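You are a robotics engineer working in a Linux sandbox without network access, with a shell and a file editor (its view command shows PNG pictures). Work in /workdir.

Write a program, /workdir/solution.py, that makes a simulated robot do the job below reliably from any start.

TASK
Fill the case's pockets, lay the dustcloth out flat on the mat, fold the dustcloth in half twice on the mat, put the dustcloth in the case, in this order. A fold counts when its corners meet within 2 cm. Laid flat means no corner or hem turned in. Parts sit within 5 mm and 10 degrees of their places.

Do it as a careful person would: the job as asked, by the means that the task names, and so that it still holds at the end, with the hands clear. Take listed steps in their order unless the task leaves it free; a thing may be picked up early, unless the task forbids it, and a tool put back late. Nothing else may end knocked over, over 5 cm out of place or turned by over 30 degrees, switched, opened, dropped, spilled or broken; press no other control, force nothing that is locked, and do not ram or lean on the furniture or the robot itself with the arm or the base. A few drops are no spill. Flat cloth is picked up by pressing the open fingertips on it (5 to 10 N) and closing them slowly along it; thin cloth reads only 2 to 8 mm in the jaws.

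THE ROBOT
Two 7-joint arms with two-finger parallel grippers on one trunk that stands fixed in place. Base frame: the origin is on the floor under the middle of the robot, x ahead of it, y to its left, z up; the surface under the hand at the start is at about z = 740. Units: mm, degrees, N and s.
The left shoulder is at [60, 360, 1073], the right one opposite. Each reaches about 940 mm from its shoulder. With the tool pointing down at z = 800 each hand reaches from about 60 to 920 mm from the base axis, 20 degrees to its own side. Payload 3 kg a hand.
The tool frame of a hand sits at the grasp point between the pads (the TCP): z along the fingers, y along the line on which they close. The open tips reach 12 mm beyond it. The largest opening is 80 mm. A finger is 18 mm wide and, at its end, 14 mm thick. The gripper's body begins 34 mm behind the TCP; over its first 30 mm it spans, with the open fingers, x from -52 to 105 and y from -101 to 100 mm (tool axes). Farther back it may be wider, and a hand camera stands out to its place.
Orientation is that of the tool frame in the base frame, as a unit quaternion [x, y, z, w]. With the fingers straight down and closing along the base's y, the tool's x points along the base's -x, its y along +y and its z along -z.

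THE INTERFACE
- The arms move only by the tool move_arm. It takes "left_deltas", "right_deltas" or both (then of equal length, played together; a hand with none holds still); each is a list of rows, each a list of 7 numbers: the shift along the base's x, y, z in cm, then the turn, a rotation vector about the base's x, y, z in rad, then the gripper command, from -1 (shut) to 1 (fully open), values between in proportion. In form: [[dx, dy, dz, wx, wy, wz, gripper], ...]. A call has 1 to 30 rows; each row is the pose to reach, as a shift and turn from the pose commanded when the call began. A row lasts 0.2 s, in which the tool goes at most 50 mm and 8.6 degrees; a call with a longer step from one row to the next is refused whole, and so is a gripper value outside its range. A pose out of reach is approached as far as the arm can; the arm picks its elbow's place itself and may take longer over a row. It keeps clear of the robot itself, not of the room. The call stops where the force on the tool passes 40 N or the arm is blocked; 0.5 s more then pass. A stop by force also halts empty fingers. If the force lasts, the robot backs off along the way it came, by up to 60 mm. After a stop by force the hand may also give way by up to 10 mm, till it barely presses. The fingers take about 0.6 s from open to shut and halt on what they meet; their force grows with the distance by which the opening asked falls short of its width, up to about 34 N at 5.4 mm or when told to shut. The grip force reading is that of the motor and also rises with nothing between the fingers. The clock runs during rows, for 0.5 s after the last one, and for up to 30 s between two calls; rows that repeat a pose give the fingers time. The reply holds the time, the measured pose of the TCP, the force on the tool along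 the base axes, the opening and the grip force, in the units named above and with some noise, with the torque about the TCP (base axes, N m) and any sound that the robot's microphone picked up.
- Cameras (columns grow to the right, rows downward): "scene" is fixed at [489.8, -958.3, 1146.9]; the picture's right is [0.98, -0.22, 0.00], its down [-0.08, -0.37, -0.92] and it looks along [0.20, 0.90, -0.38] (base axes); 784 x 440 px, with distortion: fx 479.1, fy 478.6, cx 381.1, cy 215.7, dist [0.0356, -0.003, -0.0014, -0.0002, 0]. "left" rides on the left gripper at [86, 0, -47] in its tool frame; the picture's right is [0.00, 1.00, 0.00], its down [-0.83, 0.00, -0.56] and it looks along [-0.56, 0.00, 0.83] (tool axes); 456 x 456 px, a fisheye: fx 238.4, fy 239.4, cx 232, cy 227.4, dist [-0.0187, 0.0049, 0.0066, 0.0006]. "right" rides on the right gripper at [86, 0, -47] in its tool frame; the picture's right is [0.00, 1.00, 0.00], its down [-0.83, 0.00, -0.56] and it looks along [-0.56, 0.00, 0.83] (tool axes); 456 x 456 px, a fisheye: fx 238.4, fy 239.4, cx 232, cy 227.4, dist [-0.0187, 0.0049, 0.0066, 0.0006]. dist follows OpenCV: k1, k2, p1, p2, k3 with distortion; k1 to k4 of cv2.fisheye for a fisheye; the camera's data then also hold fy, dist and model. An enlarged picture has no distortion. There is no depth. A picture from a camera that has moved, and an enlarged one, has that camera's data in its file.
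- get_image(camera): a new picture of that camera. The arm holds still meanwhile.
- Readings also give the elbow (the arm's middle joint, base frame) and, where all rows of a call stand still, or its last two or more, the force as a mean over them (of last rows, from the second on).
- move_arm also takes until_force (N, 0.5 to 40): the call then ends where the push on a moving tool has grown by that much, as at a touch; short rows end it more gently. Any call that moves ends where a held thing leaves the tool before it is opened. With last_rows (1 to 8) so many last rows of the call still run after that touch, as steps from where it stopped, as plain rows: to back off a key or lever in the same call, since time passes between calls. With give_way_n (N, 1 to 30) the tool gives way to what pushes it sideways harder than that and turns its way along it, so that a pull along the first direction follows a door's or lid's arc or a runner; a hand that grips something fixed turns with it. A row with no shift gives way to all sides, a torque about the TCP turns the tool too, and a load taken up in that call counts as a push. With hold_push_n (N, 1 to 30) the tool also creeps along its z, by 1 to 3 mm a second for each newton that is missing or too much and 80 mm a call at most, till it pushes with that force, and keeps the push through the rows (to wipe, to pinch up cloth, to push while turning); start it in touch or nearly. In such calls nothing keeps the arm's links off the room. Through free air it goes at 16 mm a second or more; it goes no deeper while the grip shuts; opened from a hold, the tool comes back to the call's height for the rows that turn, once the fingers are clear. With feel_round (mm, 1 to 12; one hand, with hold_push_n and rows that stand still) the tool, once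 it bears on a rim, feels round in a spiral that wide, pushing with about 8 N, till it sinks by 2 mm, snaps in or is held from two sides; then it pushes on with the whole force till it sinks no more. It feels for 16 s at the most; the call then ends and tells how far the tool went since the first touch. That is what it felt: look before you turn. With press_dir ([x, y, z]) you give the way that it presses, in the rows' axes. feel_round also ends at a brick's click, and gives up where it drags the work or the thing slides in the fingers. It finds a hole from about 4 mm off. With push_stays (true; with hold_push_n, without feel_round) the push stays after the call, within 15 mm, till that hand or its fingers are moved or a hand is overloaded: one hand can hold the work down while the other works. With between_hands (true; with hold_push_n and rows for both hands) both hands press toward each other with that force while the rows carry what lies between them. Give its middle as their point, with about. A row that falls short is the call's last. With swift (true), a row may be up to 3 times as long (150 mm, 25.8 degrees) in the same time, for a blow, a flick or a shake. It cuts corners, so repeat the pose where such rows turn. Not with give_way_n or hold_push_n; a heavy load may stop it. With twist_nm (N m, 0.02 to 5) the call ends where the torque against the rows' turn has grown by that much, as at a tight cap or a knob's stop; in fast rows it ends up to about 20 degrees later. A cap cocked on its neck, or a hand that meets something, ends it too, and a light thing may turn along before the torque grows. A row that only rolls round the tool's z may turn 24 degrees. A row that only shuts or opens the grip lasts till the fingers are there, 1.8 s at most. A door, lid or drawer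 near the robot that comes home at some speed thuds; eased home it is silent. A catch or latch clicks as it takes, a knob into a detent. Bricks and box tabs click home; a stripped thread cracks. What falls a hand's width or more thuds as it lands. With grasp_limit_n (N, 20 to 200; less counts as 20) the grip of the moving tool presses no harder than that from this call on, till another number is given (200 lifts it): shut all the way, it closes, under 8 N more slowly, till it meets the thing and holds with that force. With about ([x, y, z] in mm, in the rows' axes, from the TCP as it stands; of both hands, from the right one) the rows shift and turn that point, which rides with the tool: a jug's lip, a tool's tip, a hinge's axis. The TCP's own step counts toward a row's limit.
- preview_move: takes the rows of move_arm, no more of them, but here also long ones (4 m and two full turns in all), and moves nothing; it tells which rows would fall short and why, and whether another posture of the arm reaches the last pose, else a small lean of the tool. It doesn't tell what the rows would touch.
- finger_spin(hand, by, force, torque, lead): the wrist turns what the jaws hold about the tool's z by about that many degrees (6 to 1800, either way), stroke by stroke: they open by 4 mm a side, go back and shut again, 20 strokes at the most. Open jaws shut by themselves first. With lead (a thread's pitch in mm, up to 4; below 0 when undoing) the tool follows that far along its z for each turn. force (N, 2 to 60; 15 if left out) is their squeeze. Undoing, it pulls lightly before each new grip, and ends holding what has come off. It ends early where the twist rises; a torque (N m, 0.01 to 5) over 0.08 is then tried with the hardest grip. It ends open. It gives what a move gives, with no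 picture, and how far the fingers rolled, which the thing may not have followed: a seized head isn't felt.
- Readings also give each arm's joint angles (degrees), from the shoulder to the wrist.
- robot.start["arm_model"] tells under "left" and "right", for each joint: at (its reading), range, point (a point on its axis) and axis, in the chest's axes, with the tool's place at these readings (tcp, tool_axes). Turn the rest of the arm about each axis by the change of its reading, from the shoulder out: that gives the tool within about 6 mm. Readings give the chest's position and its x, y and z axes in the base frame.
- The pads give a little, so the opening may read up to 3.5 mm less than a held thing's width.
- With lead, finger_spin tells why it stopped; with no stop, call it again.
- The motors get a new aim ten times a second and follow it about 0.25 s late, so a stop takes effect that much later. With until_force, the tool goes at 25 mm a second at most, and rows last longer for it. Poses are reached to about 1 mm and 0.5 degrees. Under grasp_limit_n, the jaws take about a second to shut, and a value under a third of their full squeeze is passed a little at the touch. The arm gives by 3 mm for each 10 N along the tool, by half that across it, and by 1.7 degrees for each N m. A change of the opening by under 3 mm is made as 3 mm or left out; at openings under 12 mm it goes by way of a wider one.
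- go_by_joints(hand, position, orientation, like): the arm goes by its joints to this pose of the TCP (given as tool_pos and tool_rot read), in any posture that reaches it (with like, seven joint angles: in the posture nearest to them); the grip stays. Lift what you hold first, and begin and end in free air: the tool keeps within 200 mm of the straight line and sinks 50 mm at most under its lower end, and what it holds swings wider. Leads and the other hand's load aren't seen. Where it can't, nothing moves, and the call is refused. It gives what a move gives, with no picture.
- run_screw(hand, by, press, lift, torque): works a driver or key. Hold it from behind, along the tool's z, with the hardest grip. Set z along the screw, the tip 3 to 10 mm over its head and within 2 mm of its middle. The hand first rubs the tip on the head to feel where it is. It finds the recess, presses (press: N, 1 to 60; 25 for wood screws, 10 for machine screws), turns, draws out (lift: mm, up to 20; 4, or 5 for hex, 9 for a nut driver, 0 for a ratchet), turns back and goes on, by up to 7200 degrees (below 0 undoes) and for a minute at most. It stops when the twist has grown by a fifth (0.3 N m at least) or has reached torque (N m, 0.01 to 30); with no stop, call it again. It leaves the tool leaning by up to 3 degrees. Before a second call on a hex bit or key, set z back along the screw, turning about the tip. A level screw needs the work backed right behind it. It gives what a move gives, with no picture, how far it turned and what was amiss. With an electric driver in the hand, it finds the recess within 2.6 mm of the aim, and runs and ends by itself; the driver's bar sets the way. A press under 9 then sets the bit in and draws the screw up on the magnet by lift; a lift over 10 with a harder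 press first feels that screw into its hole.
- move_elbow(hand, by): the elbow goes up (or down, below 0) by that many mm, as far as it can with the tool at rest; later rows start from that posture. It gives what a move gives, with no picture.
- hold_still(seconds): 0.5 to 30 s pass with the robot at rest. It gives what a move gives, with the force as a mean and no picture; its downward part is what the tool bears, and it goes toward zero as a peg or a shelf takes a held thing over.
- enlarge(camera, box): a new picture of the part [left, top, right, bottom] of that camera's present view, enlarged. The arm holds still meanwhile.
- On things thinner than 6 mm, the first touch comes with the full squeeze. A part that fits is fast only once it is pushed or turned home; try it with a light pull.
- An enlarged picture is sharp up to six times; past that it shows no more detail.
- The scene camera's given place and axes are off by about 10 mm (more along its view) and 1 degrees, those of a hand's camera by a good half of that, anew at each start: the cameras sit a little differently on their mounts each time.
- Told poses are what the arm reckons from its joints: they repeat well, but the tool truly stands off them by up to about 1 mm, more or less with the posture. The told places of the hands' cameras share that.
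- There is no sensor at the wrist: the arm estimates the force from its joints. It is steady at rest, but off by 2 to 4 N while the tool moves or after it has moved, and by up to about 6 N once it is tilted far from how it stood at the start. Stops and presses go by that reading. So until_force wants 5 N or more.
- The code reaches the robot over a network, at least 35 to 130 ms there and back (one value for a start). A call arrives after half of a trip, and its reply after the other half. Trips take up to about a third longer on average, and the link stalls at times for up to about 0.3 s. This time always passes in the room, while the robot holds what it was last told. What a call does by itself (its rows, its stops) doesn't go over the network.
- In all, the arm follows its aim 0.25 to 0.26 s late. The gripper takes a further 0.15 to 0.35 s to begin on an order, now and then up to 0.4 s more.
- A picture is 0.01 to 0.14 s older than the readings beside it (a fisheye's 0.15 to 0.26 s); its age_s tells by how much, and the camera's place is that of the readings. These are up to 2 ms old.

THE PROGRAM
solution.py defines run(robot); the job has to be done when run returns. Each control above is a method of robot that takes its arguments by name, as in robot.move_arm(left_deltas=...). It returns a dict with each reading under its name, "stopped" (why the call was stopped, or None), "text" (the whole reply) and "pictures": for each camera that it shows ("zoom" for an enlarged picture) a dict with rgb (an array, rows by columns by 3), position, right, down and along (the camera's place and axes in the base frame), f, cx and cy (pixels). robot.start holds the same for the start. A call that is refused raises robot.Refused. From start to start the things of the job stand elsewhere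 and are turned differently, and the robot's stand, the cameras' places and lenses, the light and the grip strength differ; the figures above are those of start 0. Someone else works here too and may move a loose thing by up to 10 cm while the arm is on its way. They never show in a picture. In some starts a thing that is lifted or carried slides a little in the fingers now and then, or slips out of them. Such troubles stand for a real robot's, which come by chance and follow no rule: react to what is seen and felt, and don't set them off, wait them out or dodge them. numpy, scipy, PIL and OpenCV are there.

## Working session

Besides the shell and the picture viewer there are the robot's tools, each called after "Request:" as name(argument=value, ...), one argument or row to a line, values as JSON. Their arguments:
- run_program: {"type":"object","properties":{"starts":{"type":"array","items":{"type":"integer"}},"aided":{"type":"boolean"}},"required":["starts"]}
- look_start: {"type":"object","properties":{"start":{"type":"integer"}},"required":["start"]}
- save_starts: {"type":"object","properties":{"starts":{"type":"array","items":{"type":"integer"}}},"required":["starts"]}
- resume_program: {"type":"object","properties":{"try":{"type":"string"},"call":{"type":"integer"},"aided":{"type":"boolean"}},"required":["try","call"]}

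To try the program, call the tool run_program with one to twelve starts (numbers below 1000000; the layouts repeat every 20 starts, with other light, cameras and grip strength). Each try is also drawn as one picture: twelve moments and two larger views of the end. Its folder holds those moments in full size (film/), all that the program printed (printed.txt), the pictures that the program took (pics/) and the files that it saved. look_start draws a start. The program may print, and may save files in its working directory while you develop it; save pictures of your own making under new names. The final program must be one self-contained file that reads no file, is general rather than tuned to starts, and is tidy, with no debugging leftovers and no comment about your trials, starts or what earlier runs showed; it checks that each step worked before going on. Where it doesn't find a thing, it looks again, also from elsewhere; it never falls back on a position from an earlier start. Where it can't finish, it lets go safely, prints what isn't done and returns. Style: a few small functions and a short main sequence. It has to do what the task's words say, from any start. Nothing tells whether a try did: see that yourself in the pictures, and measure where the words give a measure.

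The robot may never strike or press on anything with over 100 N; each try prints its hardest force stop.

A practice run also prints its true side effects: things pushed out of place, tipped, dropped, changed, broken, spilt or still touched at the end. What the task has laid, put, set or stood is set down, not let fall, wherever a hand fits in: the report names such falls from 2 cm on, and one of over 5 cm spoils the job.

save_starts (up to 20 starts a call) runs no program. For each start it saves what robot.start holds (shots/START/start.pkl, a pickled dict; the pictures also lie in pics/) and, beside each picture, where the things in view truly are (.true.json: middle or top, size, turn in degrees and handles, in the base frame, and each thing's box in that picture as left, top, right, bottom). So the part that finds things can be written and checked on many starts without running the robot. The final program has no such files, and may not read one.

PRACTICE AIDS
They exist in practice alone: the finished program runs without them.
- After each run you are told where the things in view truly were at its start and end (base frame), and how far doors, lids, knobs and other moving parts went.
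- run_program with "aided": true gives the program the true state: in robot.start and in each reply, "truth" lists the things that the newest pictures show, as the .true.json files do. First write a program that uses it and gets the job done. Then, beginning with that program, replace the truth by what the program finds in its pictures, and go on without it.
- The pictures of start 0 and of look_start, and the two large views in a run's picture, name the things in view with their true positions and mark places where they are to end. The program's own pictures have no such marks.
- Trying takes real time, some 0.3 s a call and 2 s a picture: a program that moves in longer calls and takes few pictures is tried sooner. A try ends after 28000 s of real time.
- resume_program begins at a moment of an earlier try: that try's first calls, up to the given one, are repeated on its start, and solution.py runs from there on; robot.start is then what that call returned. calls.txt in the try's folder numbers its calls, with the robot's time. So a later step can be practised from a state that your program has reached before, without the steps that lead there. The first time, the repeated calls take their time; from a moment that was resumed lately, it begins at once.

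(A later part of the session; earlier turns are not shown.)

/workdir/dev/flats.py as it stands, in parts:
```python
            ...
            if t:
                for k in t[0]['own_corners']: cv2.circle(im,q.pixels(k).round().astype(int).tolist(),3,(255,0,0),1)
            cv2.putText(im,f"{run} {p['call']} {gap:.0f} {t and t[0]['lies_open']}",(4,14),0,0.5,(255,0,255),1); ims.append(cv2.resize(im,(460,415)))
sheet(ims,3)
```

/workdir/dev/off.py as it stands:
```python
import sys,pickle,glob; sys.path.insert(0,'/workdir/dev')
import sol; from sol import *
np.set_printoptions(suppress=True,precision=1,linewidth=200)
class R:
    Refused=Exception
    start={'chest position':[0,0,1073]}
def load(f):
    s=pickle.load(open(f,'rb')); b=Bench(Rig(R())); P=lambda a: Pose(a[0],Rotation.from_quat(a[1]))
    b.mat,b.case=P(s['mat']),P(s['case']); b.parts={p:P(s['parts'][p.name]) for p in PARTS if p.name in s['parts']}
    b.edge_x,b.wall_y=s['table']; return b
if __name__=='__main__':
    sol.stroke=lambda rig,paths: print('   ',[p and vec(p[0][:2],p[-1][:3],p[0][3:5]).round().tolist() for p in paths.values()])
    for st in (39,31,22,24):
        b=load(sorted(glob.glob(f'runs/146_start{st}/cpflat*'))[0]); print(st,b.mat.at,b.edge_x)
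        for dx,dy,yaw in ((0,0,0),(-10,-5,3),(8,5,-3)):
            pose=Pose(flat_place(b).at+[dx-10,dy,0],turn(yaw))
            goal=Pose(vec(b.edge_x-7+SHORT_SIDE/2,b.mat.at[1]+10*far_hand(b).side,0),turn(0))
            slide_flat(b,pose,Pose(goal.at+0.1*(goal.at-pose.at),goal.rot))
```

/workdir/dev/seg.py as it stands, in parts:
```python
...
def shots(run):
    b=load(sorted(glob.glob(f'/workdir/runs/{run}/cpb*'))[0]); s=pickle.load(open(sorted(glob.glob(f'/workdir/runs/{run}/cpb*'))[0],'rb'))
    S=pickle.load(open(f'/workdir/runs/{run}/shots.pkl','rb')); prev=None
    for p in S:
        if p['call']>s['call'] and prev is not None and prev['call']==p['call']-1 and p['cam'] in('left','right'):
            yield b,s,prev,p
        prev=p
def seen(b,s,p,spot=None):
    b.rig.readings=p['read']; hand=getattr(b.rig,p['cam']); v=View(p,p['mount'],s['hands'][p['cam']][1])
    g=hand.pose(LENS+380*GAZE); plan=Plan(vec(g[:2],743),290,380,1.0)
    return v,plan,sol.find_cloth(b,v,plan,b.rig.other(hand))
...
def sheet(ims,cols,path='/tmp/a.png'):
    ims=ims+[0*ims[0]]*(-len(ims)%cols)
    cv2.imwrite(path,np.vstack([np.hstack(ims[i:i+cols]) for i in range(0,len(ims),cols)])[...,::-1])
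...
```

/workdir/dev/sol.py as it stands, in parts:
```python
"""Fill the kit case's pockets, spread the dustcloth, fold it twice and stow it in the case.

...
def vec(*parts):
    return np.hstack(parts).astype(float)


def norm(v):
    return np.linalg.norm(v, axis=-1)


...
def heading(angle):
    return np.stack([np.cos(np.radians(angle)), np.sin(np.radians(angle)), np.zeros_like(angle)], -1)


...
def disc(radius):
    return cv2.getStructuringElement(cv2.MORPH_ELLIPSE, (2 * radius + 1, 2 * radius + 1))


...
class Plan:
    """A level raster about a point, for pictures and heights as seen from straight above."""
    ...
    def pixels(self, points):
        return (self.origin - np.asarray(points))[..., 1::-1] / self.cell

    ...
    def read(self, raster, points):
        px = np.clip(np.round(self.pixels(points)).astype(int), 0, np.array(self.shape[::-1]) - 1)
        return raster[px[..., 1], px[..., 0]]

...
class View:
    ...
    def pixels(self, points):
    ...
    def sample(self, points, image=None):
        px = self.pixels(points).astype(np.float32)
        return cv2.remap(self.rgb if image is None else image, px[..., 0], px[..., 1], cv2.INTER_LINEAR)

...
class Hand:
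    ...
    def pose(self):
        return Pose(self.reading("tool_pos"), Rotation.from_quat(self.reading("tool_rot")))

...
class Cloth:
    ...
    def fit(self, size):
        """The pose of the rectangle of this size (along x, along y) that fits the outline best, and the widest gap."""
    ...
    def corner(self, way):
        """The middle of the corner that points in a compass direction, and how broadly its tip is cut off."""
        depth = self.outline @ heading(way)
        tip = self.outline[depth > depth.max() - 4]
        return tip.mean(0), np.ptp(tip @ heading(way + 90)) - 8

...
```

View /tmp/a.png

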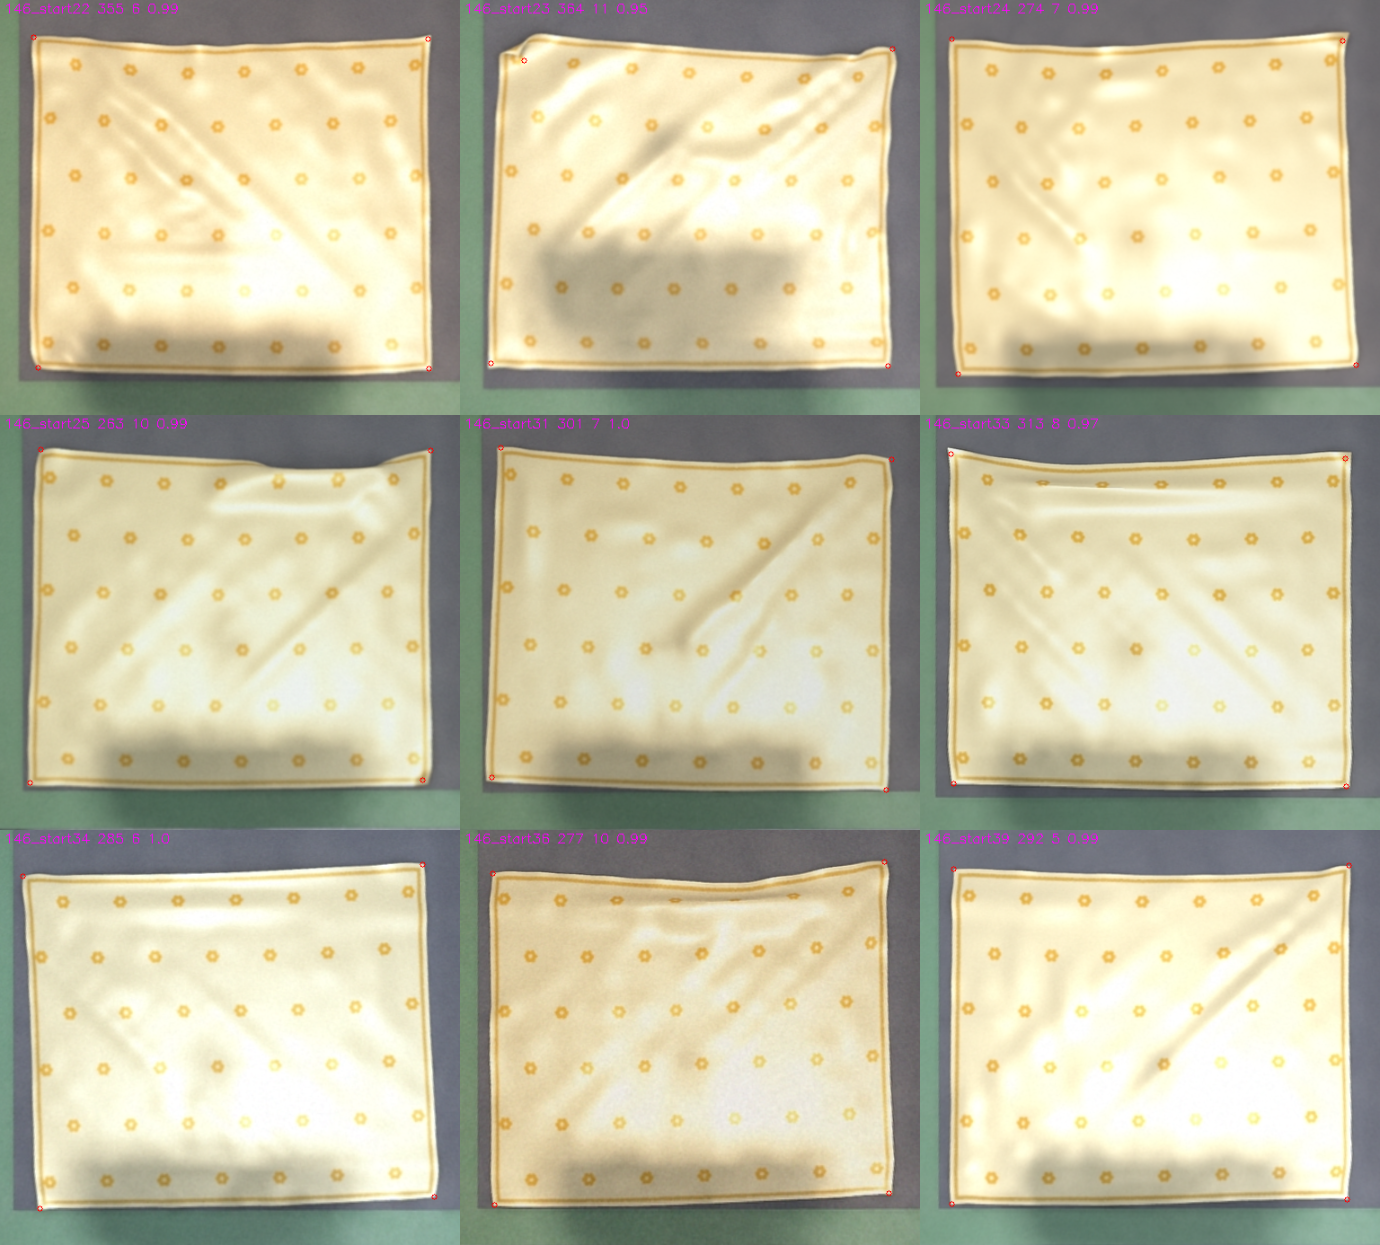

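```bash
cd /workdir && cat > dev/hemchk.py <<'EOF'
from seg import *
ims=[]
for run in sys.argv[1:]:
    if not glob.glob(f'/workdir/runs/{run}/cpb*'): continue
    for b,s,a,p in shots(run):
        t=[t for t in p['truth'] or [] if t['name']=='dustcloth']
        if not t or t[0]['lies_open']<0.92: continue
        v,plan,c=seen(b,s,p); pose,gap=c.fit((293,350))
        if gap>16: continue
        key=np.array(t[0]['own_corners'])
        if ims and last is not None and np.abs(key-last).max()<3: continue
        last=key
        h=plan.read(cv2.dilate(c.stripes,disc(9)),c.outline)
        worst=[max(np.mean([np.roll(h<0.35,k) for k in range(n)],0))*n*2 for n in (20,)]
        ears=[round(c.corner(w)[1]) for w in pose.yaw+vec(45,135,-135,-45)]
        short=[round((pose([x*146.5,y*175,0])@heading(w+pose.yaw))-(c.outline@heading(w+pose.yaw)).max()) for (x,y),w in zip(((1,1),(-1,1),(-1,-1),(1,-1)),(45,135,-135,-45))]
        print(run,p['call'],t[0]['lies_open'],'gap',round(gap),'miss',worst,'ears',ears,'short',short,'sides',[round(norm(key[i]-key[i-1])) for i in range(4)],'z',(key[:,2]-743).astype(int).tolist())
        if worst[0]>6 or gap>9 or max(ears)>6 or max(short)>6:
            q=Plan(pose.at,185,205,0.8); im=v.sample(q.points)
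            for k in c.outline[h<0.35]: cv2.circle(im,q.pixels(k).round().astype(int).tolist(),1,(0,0,255),-1)
            for k in key: cv2.circle(im,q.pixels(k).round().astype(int).tolist(),3,(255,0,0),1)
            cv2.putText(im,f"{run} {p['call']} {gap:.0f} {worst}",(4,14),0,0.6,(255,0,255),1); ims.append(cv2.resize(im,(400,360)))
        elif not ims: ims.append(np.zeros((360,400,3),np.uint8))
sheet(ims[:20],4)
EOF
python3 dev/hemchk.py $(cd runs; ls -d 146_start* 123_start*)
```

```text
123_start1 251 0.99 gap 8 miss [np.float64(0.0)] ears [5, 3, -1, -2] short [1, 0, 3, -8] sides [294, 349, 295, 351] z [5, 0, 0, 6]
123_start1 260 0.98 gap 5 miss [np.float64(0.0)] ears [5, 1, 1, -1] short [-1, 2, -2, -4] sides [296, 355, 295, 350] z [5, 0, -2, 3]
123_start1 421 0.99 gap 7 miss [np.float64(0.0)] ears [-1, -1, -2, -2] short [0, -2, 2, -6] sides [297, 349, 298, 353] z [3, 0, 0, 1]
123_start1 430 0.98 gap 5 miss [np.float64(0.0)] ears [-1, -1, 1, -1] short [-2, 0, -1, -4] sides [298, 356, 298, 354] z [4, 0, -2, -1]
123_start10 282 1.0 gap 7 miss [np.float64(0.0)] ears [2, 5, 0, 4] short [-1, -1, 3, -5] sides [296, 351, 296, 350] z [0, 0, 0, 0]
123_start10 291 1.0 gap 5 miss [np.float64(0.0)] ears [1, 2, 5, 3] short [-1, 1, 2, -2] sides [297, 353, 296, 353] z [0, 0, -2, -3]
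123_start10 389 0.99 gap 7 miss [np.float64(0.0)] ears [1, 4, 1, 1] short [-4, 4, -1, -3] sides [297, 349, 295, 353] z [2, 0, 0, 0]
123_start10 562 1.0 gap 8 miss [np.float64(0.0)] ears [-2, 1, -1, 7] short [-7, 2, -3, 2] sides [294, 351, 295, 349] z [3, 3, 6, 0]
123_start11 322 1.0 gap 7 miss [np.float64(0.0)] ears [1, 1, 3, 7] short [-2, 1, 2, 0] sides [294, 348, 293, 353] z [0, 0, 5, 2]
123_start11 331 0.99 gap 6 miss [np.float64(0.0)] ears [1, 6, 5, 1] short [-2, 4, 2, 0] sides [294, 354, 293, 354] z [0, 0, 2, -2]
123_start12 307 1.0 gap 7 miss [np.float64(0.0)] ears [5, -1, 2, 2] short [-3, -3, 2, -3] sides [294, 351, 298, 354] z [1, 2, 0, 0]
123_start12 316 0.99 gap 5 miss [np.float64(0.0)] ears [5, 0, 5, 1] short [-2, -3, 1, -2] sides [295, 351, 298, 355] z [-2, 1, 0, 0]
123_start18 328 1.0 gap 7 miss [np.float64(0.0)] ears [2, 0, 3, -1] short [-2, -2, 3, -5] sides [296, 353, 298, 348] z [0, 1, 1, 0]
123_start18 337 0.98 gap 5 miss [np.float64(0.0)] ears [2, 1, 5, 1] short [-2, 2, -1, -1] sides [294, 351, 298, 349] z [-2, -1, 1, 0]
123_start6 281 0.97 gap 14 miss [np.float64(0.0)] ears [18, 1, 0, -2] short [8, 0, 5, -8] sides [284, 351, 297, 336] z [3, 0, 3, 8]
123_start6 289 0.97 gap 14 miss [np.float64(0.0)] ears [2, 2, -1, -1] short [-1, -1, 5, -8] sides [290, 351, 297, 342] z [3, 0, 3, 12]
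123_start6 311 0.95 gap 16 miss [np.float64(0.0)] ears [0, 1, -1, -2] short [-1, 0, 5, -8] sides [292, 352, 297, 339] z [4, 0, 2, 11]
123_start6 333 0.96 gap 14 miss [np.float64(0.0)] ears [2, 1, 3, -2] short [-1, 1, 4, -7] sides [290, 352, 297, 341] z [3, 0, 2, 11]
123_start6 377 0.98 gap 11 miss [np.float64(0.0)] ears [-2, -1, 4, -2] short [-3, 0, 6, -7] sides [291, 351, 297, 342] z [3, 0, 2, 12]
123_start6 421 0.95 gap 15 miss [np.float64(0.0)] ears [0, 1, 5, -1] short [-2, 2, 6, -6] sides [291, 351, 296, 340] z [2, 0, 2, 12]
123_start6 443 0.96 gap 15 miss [np.float64(0.0)] ears [-1, -1, 1, -2] short [-2, 2, 4, -7] sides [290, 351, 297, 342] z [2, 0, 2, 11]
123_start6 487 0.97 gap 14 miss [np.float64(0.0)] ears [-1, 1, 3, -2] short [-3, 2, 4, -7] sides [290, 351, 297, 343] z [2, 0, 3, 11]
123_start6 532 0.97 gap 15 miss [np.float64(0.0)] ears [2, 1, 1, -2] short [-2, 2, 4, -7] sides [291, 351, 297, 341] z [2, 0, 3, 12]
123_start7 311 1.0 gap 5 miss [np.float64(0.0)] ears [5, 5, 1, 3] short [0, 2, -1, -2] sides [298, 353, 292, 350] z [0, 0, 0, 0]
123_start7 320 1.0 gap 5 miss [np.float64(0.0)] ears [2, 15, 5, 5] short [0, 5, 0, -1] sides [297, 354, 292, 349] z [0, 0, -6, -6]
123_start7 440 1.0 gap 7 miss [np.float64(0.0)] ears [19, 1, 3, -1] short [2, 0, -1, -2] sides [283, 350, 298, 338] z [2, 0, 0, 9]
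123_start7 448 1.0 gap 6 miss [np.float64(0.0)] ears [3, 2, 1, 1] short [-4, 0, -1, -2] sides [292, 350, 298, 346] z [2, 0, 0, 16]
123_start7 462 0.99 gap 6 miss [np.float64(0.0)] ears [5, 3, 4, 1] short [-1, 3, 0, -1] sides [290, 350, 298, 344] z [-1, -2, 0, 16]
123_start7 470 1.0 gap 8 miss [np.float64(0.0)] ears [3, 1, 1, 1] short [-4, 3, -3, 0] sides [290, 351, 298, 340] z [1, 0, 0, 13]
123_start7 480 1.0 gap 5 miss [np.float64(0.0)] ears [7, 3, 3, 0] short [0, 2, -2, -1] sides [290, 350, 298, 343] z [-1, -2, 0, 13]
123_start8 319 0.99 gap 9 miss [np.float64(0.0)] ears [-1, 4, 1, 3] short [-7, 2, -1, -3] sides [294, 354, 297, 345] z [1, 0, 3, 10]
123_start8 328 0.99 gap 10 miss [np.float64(0.0)] ears [0, 3, 7, -1] short [-5, 1, 0, -3] sides [294, 353, 297, 352] z [-1, -3, 6, 10]
123_start9 339 0.99 gap 8 miss [np.float64(0.0)] ears [3, 1, 1, 5] short [0, -4, 1, -4] sides [297, 350, 296, 354] z [0, 0, 4, 2]
123_start9 348 0.99 gap 7 miss [np.float64(0.0)] ears [-1, 0, 12, 7] short [-1, -1, 3, -3] sides [297, 357, 295, 352] z [0, 0, 1, 0]
146_start20 379 1.0 gap 7 miss [np.float64(0.0)] ears [3, -1, 3, 1] short [-3, -1, 3, -3] sides [294, 353, 299, 353] z [0, 1, 0, 0]
146_start20 399 1.0 gap 6 miss [np.float64(0.0)] ears [0, -1, 1, 1] short [-4, -1, 2, -3] sides [294, 352, 298, 355] z [0, 1, 0, 0]
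146_start22 355 0.99 gap 6 miss [np.float64(0.0)] ears [2, 9, -1, -1] short [-4, 6, 1, -5] sides [294, 351, 294, 348] z [0, 5, 4, 0]
146_start22 384 1.0 gap 6 miss [np.float64(0.0)] ears [4, 3, 1, -1] short [-4, 2, 1, -6] sides [295, 354, 294, 349] z [0, 4, 3, 0]
146_start22 429 1.0 gap 5 miss [np.float64(0.0)] ears [1, 2, 1, 0] short [-3, 1, 2, -5] sides [296, 353, 292, 349] z [0, 5, 2, 0]
146_start23 351 0.97 gap 11 miss [np.float64(0.0)] ears [37, 1, 3, 7] short [16, 0, 4, -4] sides [265, 353, 297, 321] z [3, 0, 0, 3]
146_start23 357 0.97 gap 10 miss [np.float64(0.0)] ears [5, 1, 3, 4] short [11, 0, 3, -5] sides [271, 353, 297, 327] z [3, 0, 0, 11]
146_start23 364 0.95 gap 11 miss [np.float64(0.0)] ears [9, 1, 1, 5] short [12, 1, 4, 0] sides [272, 353, 282, 328] z [6, 0, 0, 11]
146_start24 274 0.99 gap 7 miss [np.float64(0.0)] ears [1, 3, 4, -2] short [-4, 2, -1, -6] sides [298, 348, 290, 354] z [0, 13, 0, 0]
146_start25 263 0.99 gap 10 miss [np.float64(22.0)] ears [7, -1, 5, -1] short [0, -1, 4, -7] sides [293, 347, 297, 350] z [2, 0, 1, 10]
146_start25 301 1.0 gap 6 miss [np.float64(0.0)] ears [5, 3, 3, -2] short [-1, 0, 2, -7] sides [294, 355, 295, 347] z [2, 0, 3, 9]
146_start26 380 0.98 gap 12 miss [np.float64(0.0)] ears [-1, 3, 5, 1] short [-9, 3, 0, -3] sides [296, 346, 294, 352] z [11, 5, 0, 0]
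146_start31 301 1.0 gap 7 miss [np.float64(0.0)] ears [2, -1, 1, 3] short [-3, 0, 0, -1] sides [294, 348, 294, 351] z [0, 0, 5, 4]
146_start33 313 0.97 gap 8 miss [np.float64(0.0)] ears [-2, 1, 1, 0] short [-8, 2, 0, -5] sides [292, 350, 294, 351] z [4, 3, 7, 9]
146_start34 285 1.0 gap 6 miss [np.float64(0.0)] ears [3, 0, 4, 1] short [-5, 0, 0, -2] sides [296, 351, 296, 356] z [0, 4, 0, 1]
146_start36 277 0.99 gap 10 miss [np.float64(0.0)] ears [1, -1, -2, 1] short [-1, -1, 3, -6] sides [295, 349, 295, 351] z [1, 0, 3, 4]
146_start39 292 0.99 gap 5 miss [np.float64(0.0)] ears [-1, -2, 0, 1] short [-1, -2, 3, -5] sides [298, 352, 297, 352] z [1, 0, 0, 0]
```

View /tmp/a.png

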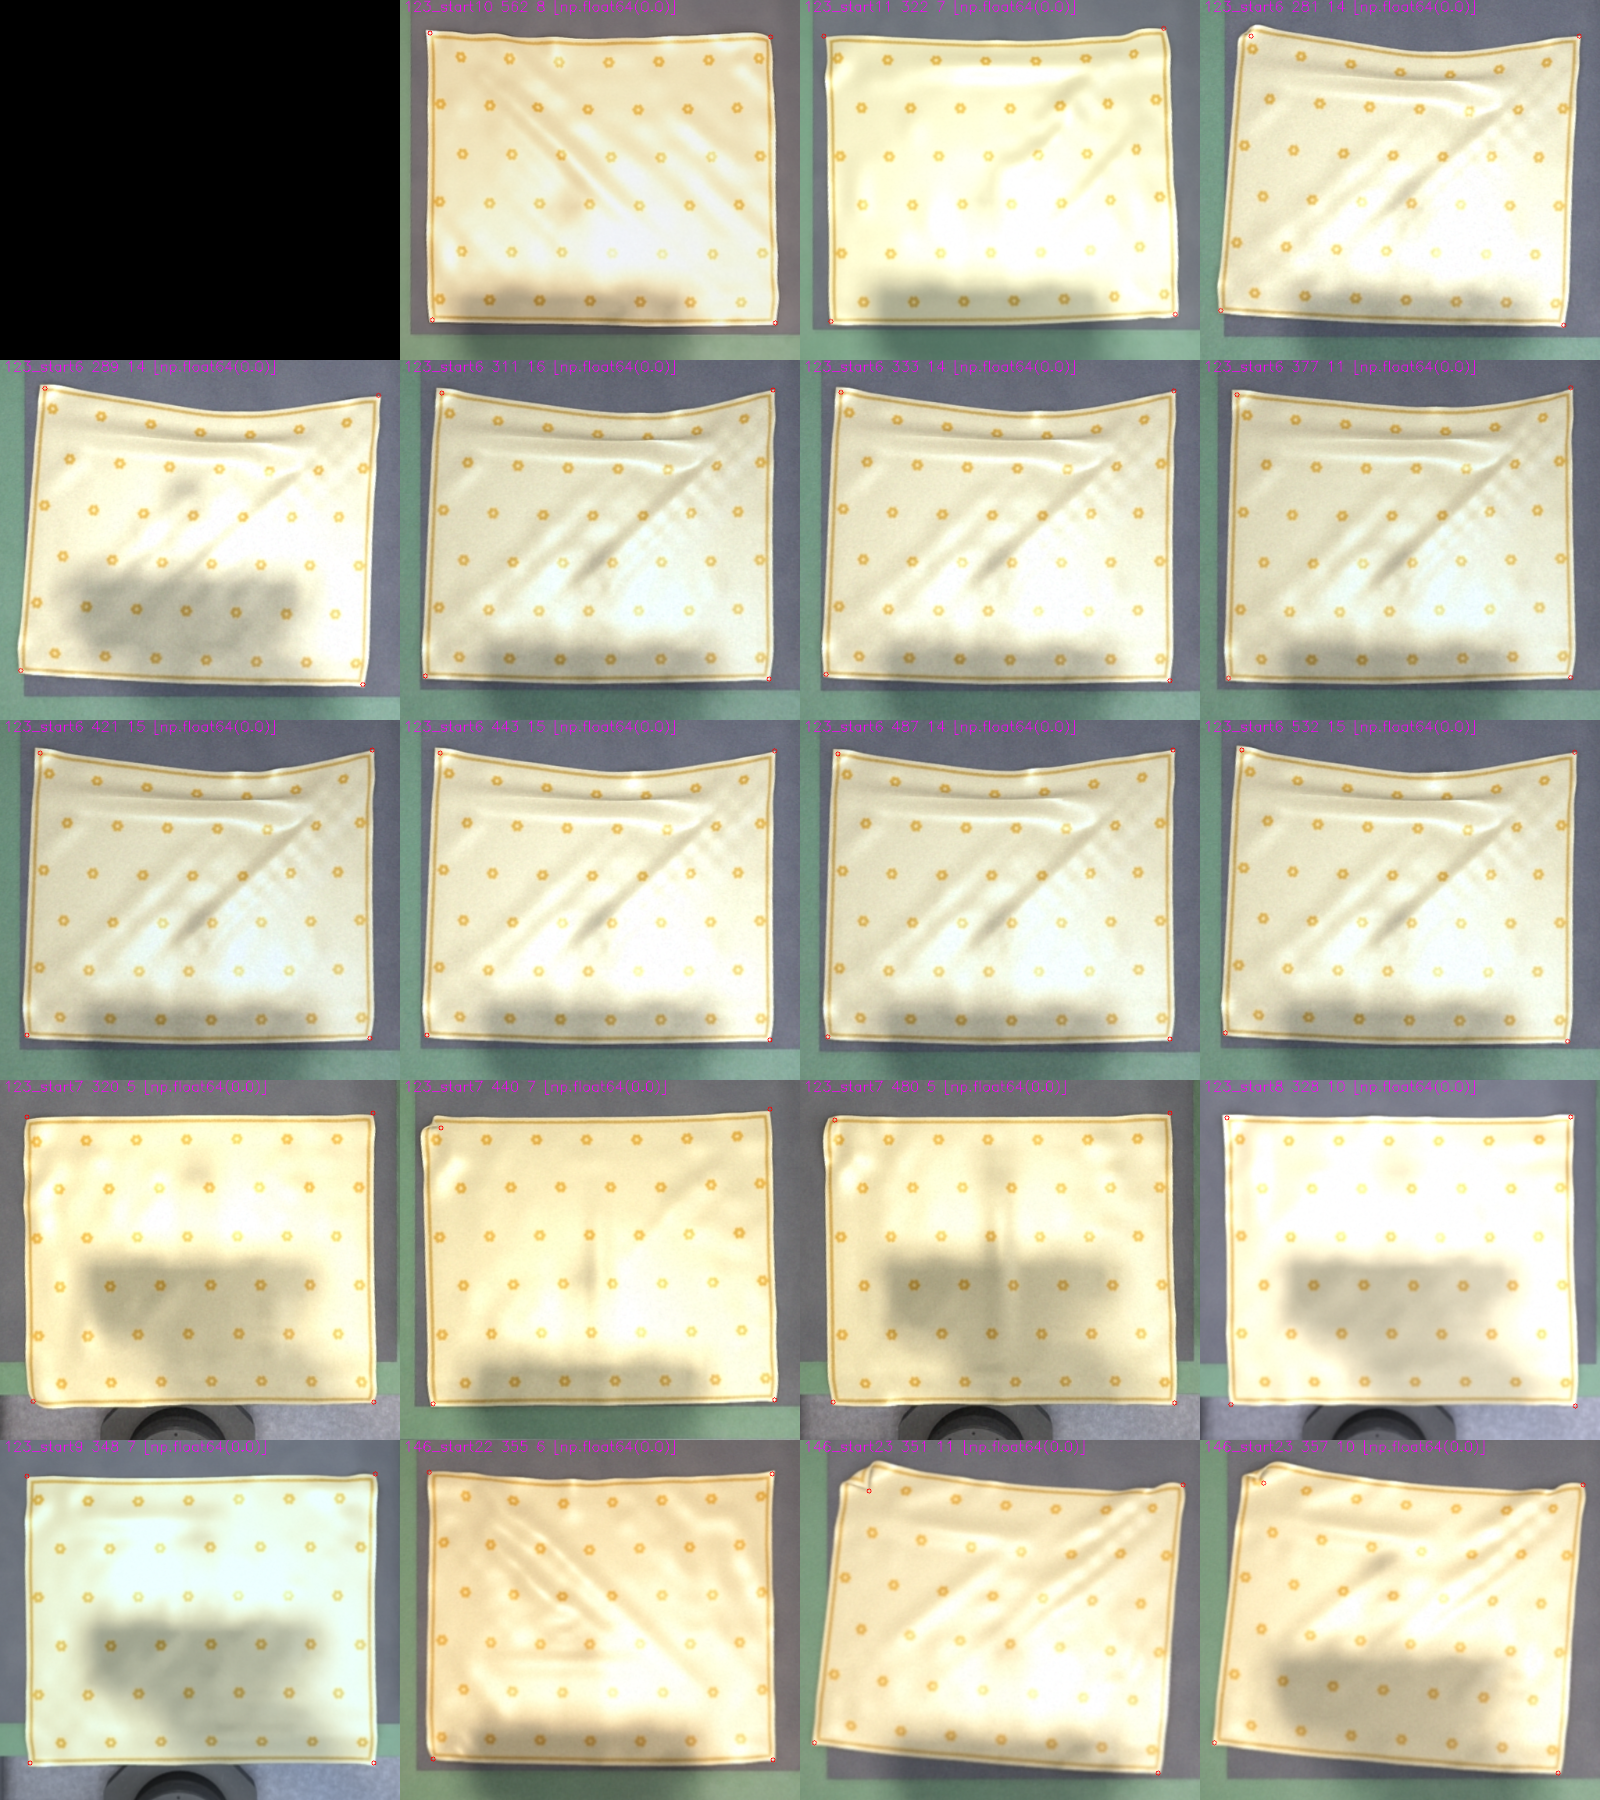

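```bash
cd /workdir && wc -l dev/src/*.py && cat dev/src/60_flat.py
```

```text
  418 dev/src/10_core.py
  202 dev/src/20_things.py
  141 dev/src/30_bench.py
  329 dev/src/40_parts.py
  142 dev/src/45_hold.py
  140 dev/src/50_sight.py
  212 dev/src/60_flat.py
  196 dev/src/70_fold.py
   26 dev/src/80_main.py
 1806 total
# ---------------------------------------------------------------- laying the cloth flat

STROKE_ROWS = 18


def trail(bench, hand):
    """Lifts the cloth clear with one hand and draws it out along the table, so that a corner trails last."""
    rig, side = bench.rig, hand.side
    start, end = bench.lane - 150 * side, bench.lane + (350 if side > 0 else -200)
    hanging = tipped(outward(hand), 30, -45 * side)
    hover(rig, {rig.other(hand): aside(rig.other(hand))})
    rig.move({hand: [hand.toward(hand.pose.at + 120 * UP), hand.waypoint(vec(660, start + 200 * side, 1210), hanging),
                     hand.waypoint(vec(670, start, 1195), hanging)]}, speed=30)
    rig.rest(0.5)
    rig.move({hand: [hand.waypoint(vec(670, end, 785), outward(hand))]}, speed=25)


def abreast(bench, spacing, x, z):
    """Both hands side by side across the lane, leaning forward as far as that reach needs."""
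    return {hand: hand.waypoint(vec(x, bench.lane + hand.side * spacing / 2, z),
                                tipped(outward(hand) + [0, 8, 0], np.clip((x - 740) / 4.5, 0, 28), 0)) for hand in bench.rig.hands}


def stretch(bench, x, z):
    """Lifts the cloth with both hands and draws them apart till it is taut. Gives their spacing."""
    rig = bench.rig
    spacing = norm(rig.left.pose.at - rig.right.pose.at) - 10
    rig.move(together({hand: hand.toward(hand.pose.at + 50 * UP) for hand in rig.hands},
                      abreast(bench, spacing, 690, 940), abreast(bench, spacing, x, z)), speed=24)
    rig.move(together(abreast(bench, 470, x, z)), speed=2.5, until_force=6)
    rig.rest(0.5)
    say("stretch", spacing + 10, norm(rig.left.pose.at - rig.right.pose.at), rig.left.reading("width"), rig.right.reading("width"))
    spacing = norm(rig.left.pose.at - rig.right.pose.at)
    if spacing > 462 or not all(map(has_cloth, rig.hands)):
        raise Slip("the cloth slipped as it was stretched")
    return spacing - 4


def pinch_any(bench, tips, hands):
    """Pinches the first of the tips that one of the hands can get at. Gives that hand."""
    for tip in tips:
        for hand in hands:
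            place = tip_pinch(bench, hand, tip)
            if place:
                if len(hands) > 1:
                    hover(bench.rig, {bench.rig.other(hand): aside(bench.rig.other(hand))})
                grasp(bench.rig, {hand: place})
                return hand
    raise Mishap("no tip of the cloth is in reach")


def open_by_diagonal(bench, cloth):
    """Gets hold of two opposite corners and lays the cloth down doubled, so that all four corners show."""
    rig, tips = bench.rig, sorted(cloth.tips, key=lambda tip: -tip.likeness)
    for enough in 395, 375, 350:
        hand = pinch_any(bench, tips, rig.hands)
        trail(bench, hand)
        cloth = see_cloth(bench, vec(700, bench.lane - 20 * hand.side, 0))
        tips = sorted(cloth.tips, key=lambda tip: -norm(tip.at - hand.pose.at) - 20 * tip.likeness)
        say("tail", *[vec(tip.at[:2], tip.way, norm((tip.at - hand.pose.at)[:2]), tip.likeness) for tip in tips[:2]])
        if tips and norm((tips[0].at - hand.pose.at)[:2]) > enough:
            pinch_any(bench, tips[:1], [rig.other(hand)])
            spacing = stretch(bench, 850, 1010)
            rig.move(together(abreast(bench, spacing, 860, 960), abreast(bench, spacing, 600, 765)), speed=18)
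            release(rig, rig.hands)
            return
        release(rig, [hand])


def corner_pinch(bench, hand, cloth, tip, along, inward):
    """A pinch across the hem at a corner that lies open, or else None."""
    for inset in 11, 18:
        start, way = tip.at + inset * along, bearing(-along)
        if cloth.covers(start - 4 * along + np.arange(12, 66, 6)[:, None] * inward).all():
            place = plan_pinch(bench, hand, start + 31 * inward, way, inward)
            return place if place and abs(place.attitude[0] - way) < 25 else None
    return None


def plan_hem(bench, cloth):
    """The best pinches at the ends of a long hem that lies on top, and whether both ends lie open; or None."""
    plans = []
    for ends in combinations(sorted(cloth.tips, key=lambda tip: -tip.at[1]), 2):
        span = ends[0].at - ends[1].at
        if 298 < norm(span) < 370 and span[1] > 0.55 * norm(span):
            share, course = cloth.hem_between(*ends)
            across = np.cross(UP, unit(span))
            across *= np.sign(cloth.covers(course + 30 * across).mean() - cloth.covers(course - 30 * across).mean() + 1e-3)
            pinches, open_ends = {}, 0
            for hand, tip, stripe in zip(bench.rig.hands, ends, (course, course[::-1])):
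                along = unit(stripe[25] - stripe[3])
                inward = np.cross(UP, along) * np.sign(np.cross(UP, along) @ across)
                place = corner_pinch(bench, hand, cloth, tip, along, inward)
                pinches[hand], open_ends = place or tip_pinch(bench, hand, tip), open_ends + bool(place)
            say("hem", ends[0].at[:2], ends[1].at[:2], round(float(share), 2), norm(span), open_ends, all(pinches.values()))
            if share > 0.7 and all(pinches.values()):
                merit = 3 * share + 0.2 * open_ends + norm(span) / 150 - course[:, 0].mean() / 600
                plans.append((merit, pinches, open_ends == 2 and norm(span) > 325))
    return max(plans, key=lambda plan: plan[0])[1:] if plans else None


def plan_stroke(bench, hand, spots, rise):
    """The path on which the shut fingertips go through the spots, that much over the mat or the table; or None."""
    heights, on_mat = bench.heights(10), (vec(MAT_SIZE) / 2 - np.abs(bench.mat.inverse()(spots)[:, :2])).min(1)
    heights[heights <= bench.mat.at[2] + 1] = 0
    spots = np.c_[spots[:, :2], np.interp(on_mat, [0, 12], [TABLE_Z, bench.mat.at[2]]) + rise]
    for facing, lean in product((0, 20, -15, 40, 70), (22, 10, 28, 35)):
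        path = [standing(hand, spot, (facing * hand.side, lean, 0), 0) for spot in spots]
        if all(hand.reaches(w[:3], w[3:6], 14, may_flip=False) and bench.overlap(heights, hull_at(w)) < 4 for w in path[::-1]):
            return path
    return None


def stroke(rig, paths):
    """Sets the fingertips down, draws them along their paths and lifts them. One call does it, so that the push stays even."""
    if not all(paths.values()):
        raise Mishap("the cloth's corners are out of reach")
    say("stroke", *[vec(path[0][:2], path[-1][:2], path[0][3:5]).round() for path in paths.values()])
    hover(rig, {hand: raised(path[0], 13) for hand, path in paths.items()})
    rig.play({hand: [raised(path[0], z) for z in (9, 6, 4, 2, 1, 0, 0)] + path + [raised(path[-1], z) for z in (0, 0, 6, 15, 30)]
              for hand, path in paths.items()})


def slide(bench, corners, goals, end):
    """Presses on the left and right corner of the near (-1) or far (1) hem and draws these as far toward their goals as
    reach allows, keeping the hem taut."""
    def track(hand, corner, goal):
        offsets = [(18 if end < 0 else -8, -inset * hand.side, 0) for inset in (20 if end < 0 else 11, 24, 36, 48, 62)]
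        spots = np.linspace(corner, goal, STROKE_ROWS)
        return next(filter(None, (plan_stroke(bench, hand, spots + offset, -2.8) for offset in offsets)), None)

    goals = np.mean(goals, 0) + np.outer([0.5, -0.5], unit(goals[0] - goals[1])) * max(norm(corners[0] - corners[1]) + 4, LONG_SIDE)
    for share in 1, 0.9, 0.75, 0.5:
        paths = {hand: track(hand, at, at + share * (goal - at)) for hand, at, goal in zip(bench.rig.hands, corners, goals)}
        if all(paths.values()):
            break
    stroke(bench.rig, paths)


def dog_ears(cloth, pose):
    """The corners of the spread cloth that are turned in: for each its direction, and the middle and length of its crease."""
    corners = [(way, *cloth.corner(way)) for way in pose.yaw + vec(45, 135, -135, -45)]
    say("corners", vec([corner[2] for corner in corners]))
    return [corner for corner in corners if corner[2] > 12]


def brush_out(bench, way, middle, length):
    """Skims outward over a turned-in corner and presses it down."""
    hand = bench.rig.left if way > 0 else bench.rig.right
    spots = middle + np.linspace(-length / 2 - 28, length / 4, STROKE_ROWS)[:, None] * heading(way)
    stroke(bench.rig, {hand: plan_stroke(bench, hand, spots, vec([2.3] * (STROKE_ROWS - 1), -1))})


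def hem_corners(pose, end):
    """The left and the right corner of the flat cloth's near (-1) or far (1) hem."""
    return pose([[end * SHORT_SIDE / 2, side * LONG_SIDE / 2, 0] for side in (1, -1)])


def slide_flat(bench, pose, goal):
    """Draws the flat cloth to a new pose by the hem that leads."""
    end = 1 if goal.at[0] > pose.at[0] else -1
    slide(bench, hem_corners(pose, end), hem_corners(goal, end), end)


def flat_place(bench):
    return Pose(vec(bench.mat.at[0] - 18, bench.lane, bench.mat.at[2]), turn(0))


def lay_by_hem(bench, pinches, neat):
    """Hangs the cloth from a long hem and lays it down. Held neatly, it is let go with that hem hanging over the table's
    edge, where the pinched creases fall open, and is then drawn back onto the mat. Otherwise the free hem is laid nearest."""
    rig, edge = bench.rig, bench.edge_x
    grasp(rig, pinches)
    spacing = stretch(bench, 820 if neat else edge + 40, 1065)
    if neat and spacing > 305:
        rig.move(together(*[abreast(bench, spacing, x, z) for x, z in ((820, 1020), (edge + 5, 790), (edge - 45, 755))]), speed=20)
        release(rig, rig.hands, (-20, 0, 30), 50)
        cloth = see_cloth(bench, flat_place(bench).at)
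        corners = cloth.farthest(45), cloth.farthest(-45)
        if abs(norm(corners[0] - corners[1]) - LONG_SIDE) < 40:
            slide(bench, corners, hem_corners(flat_place(bench), 1), 1)
    else:
        rig.move(together(*[abreast(bench, spacing, x, z) for x, z in ((edge + 10, 1018), (edge + 305, 780))]), speed=20)
        release(rig, rig.hands)


def lay_flat(bench):
    """Works on the cloth till it lies flat and square on the mat. Gives its pose."""
    brushed = False
    for _ in range(16):
        cloth = see_cloth(bench, bench.cloth.middle if bench.cloth else bench.mat.at + [-30, 300, 0])
        pose, gap = cloth.fit((SHORT_SIDE, LONG_SIDE))
        spread, ears = gap < 20 and abs(pose.yaw) < 25, dog_ears(cloth, pose)
        over_mat = (np.abs(bench.mat.inverse()(cloth.outline)[:, :2]) - vec(MAT_SIZE) / 2).max()
        say("flat?", gap, pose.at, pose.yaw, over_mat)
        brushed = spread and bool(ears) and not brushed
        try:
            if brushed:
                for ear in ears:
                    brush_out(bench, *ear)
            elif spread and gap < 11 and not ears:
                if over_mat < 2:
                    return pose
                slide_flat(bench, pose, flat_place(bench))
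            elif hem := plan_hem(bench, cloth):
                lay_by_hem(bench, *hem)
            else:
                open_by_diagonal(bench, cloth)
        except Mishap as mishap:
            say("mishap", mishap)
            put_down(bench)
    raise Trouble("the dustcloth could not be laid flat")
```

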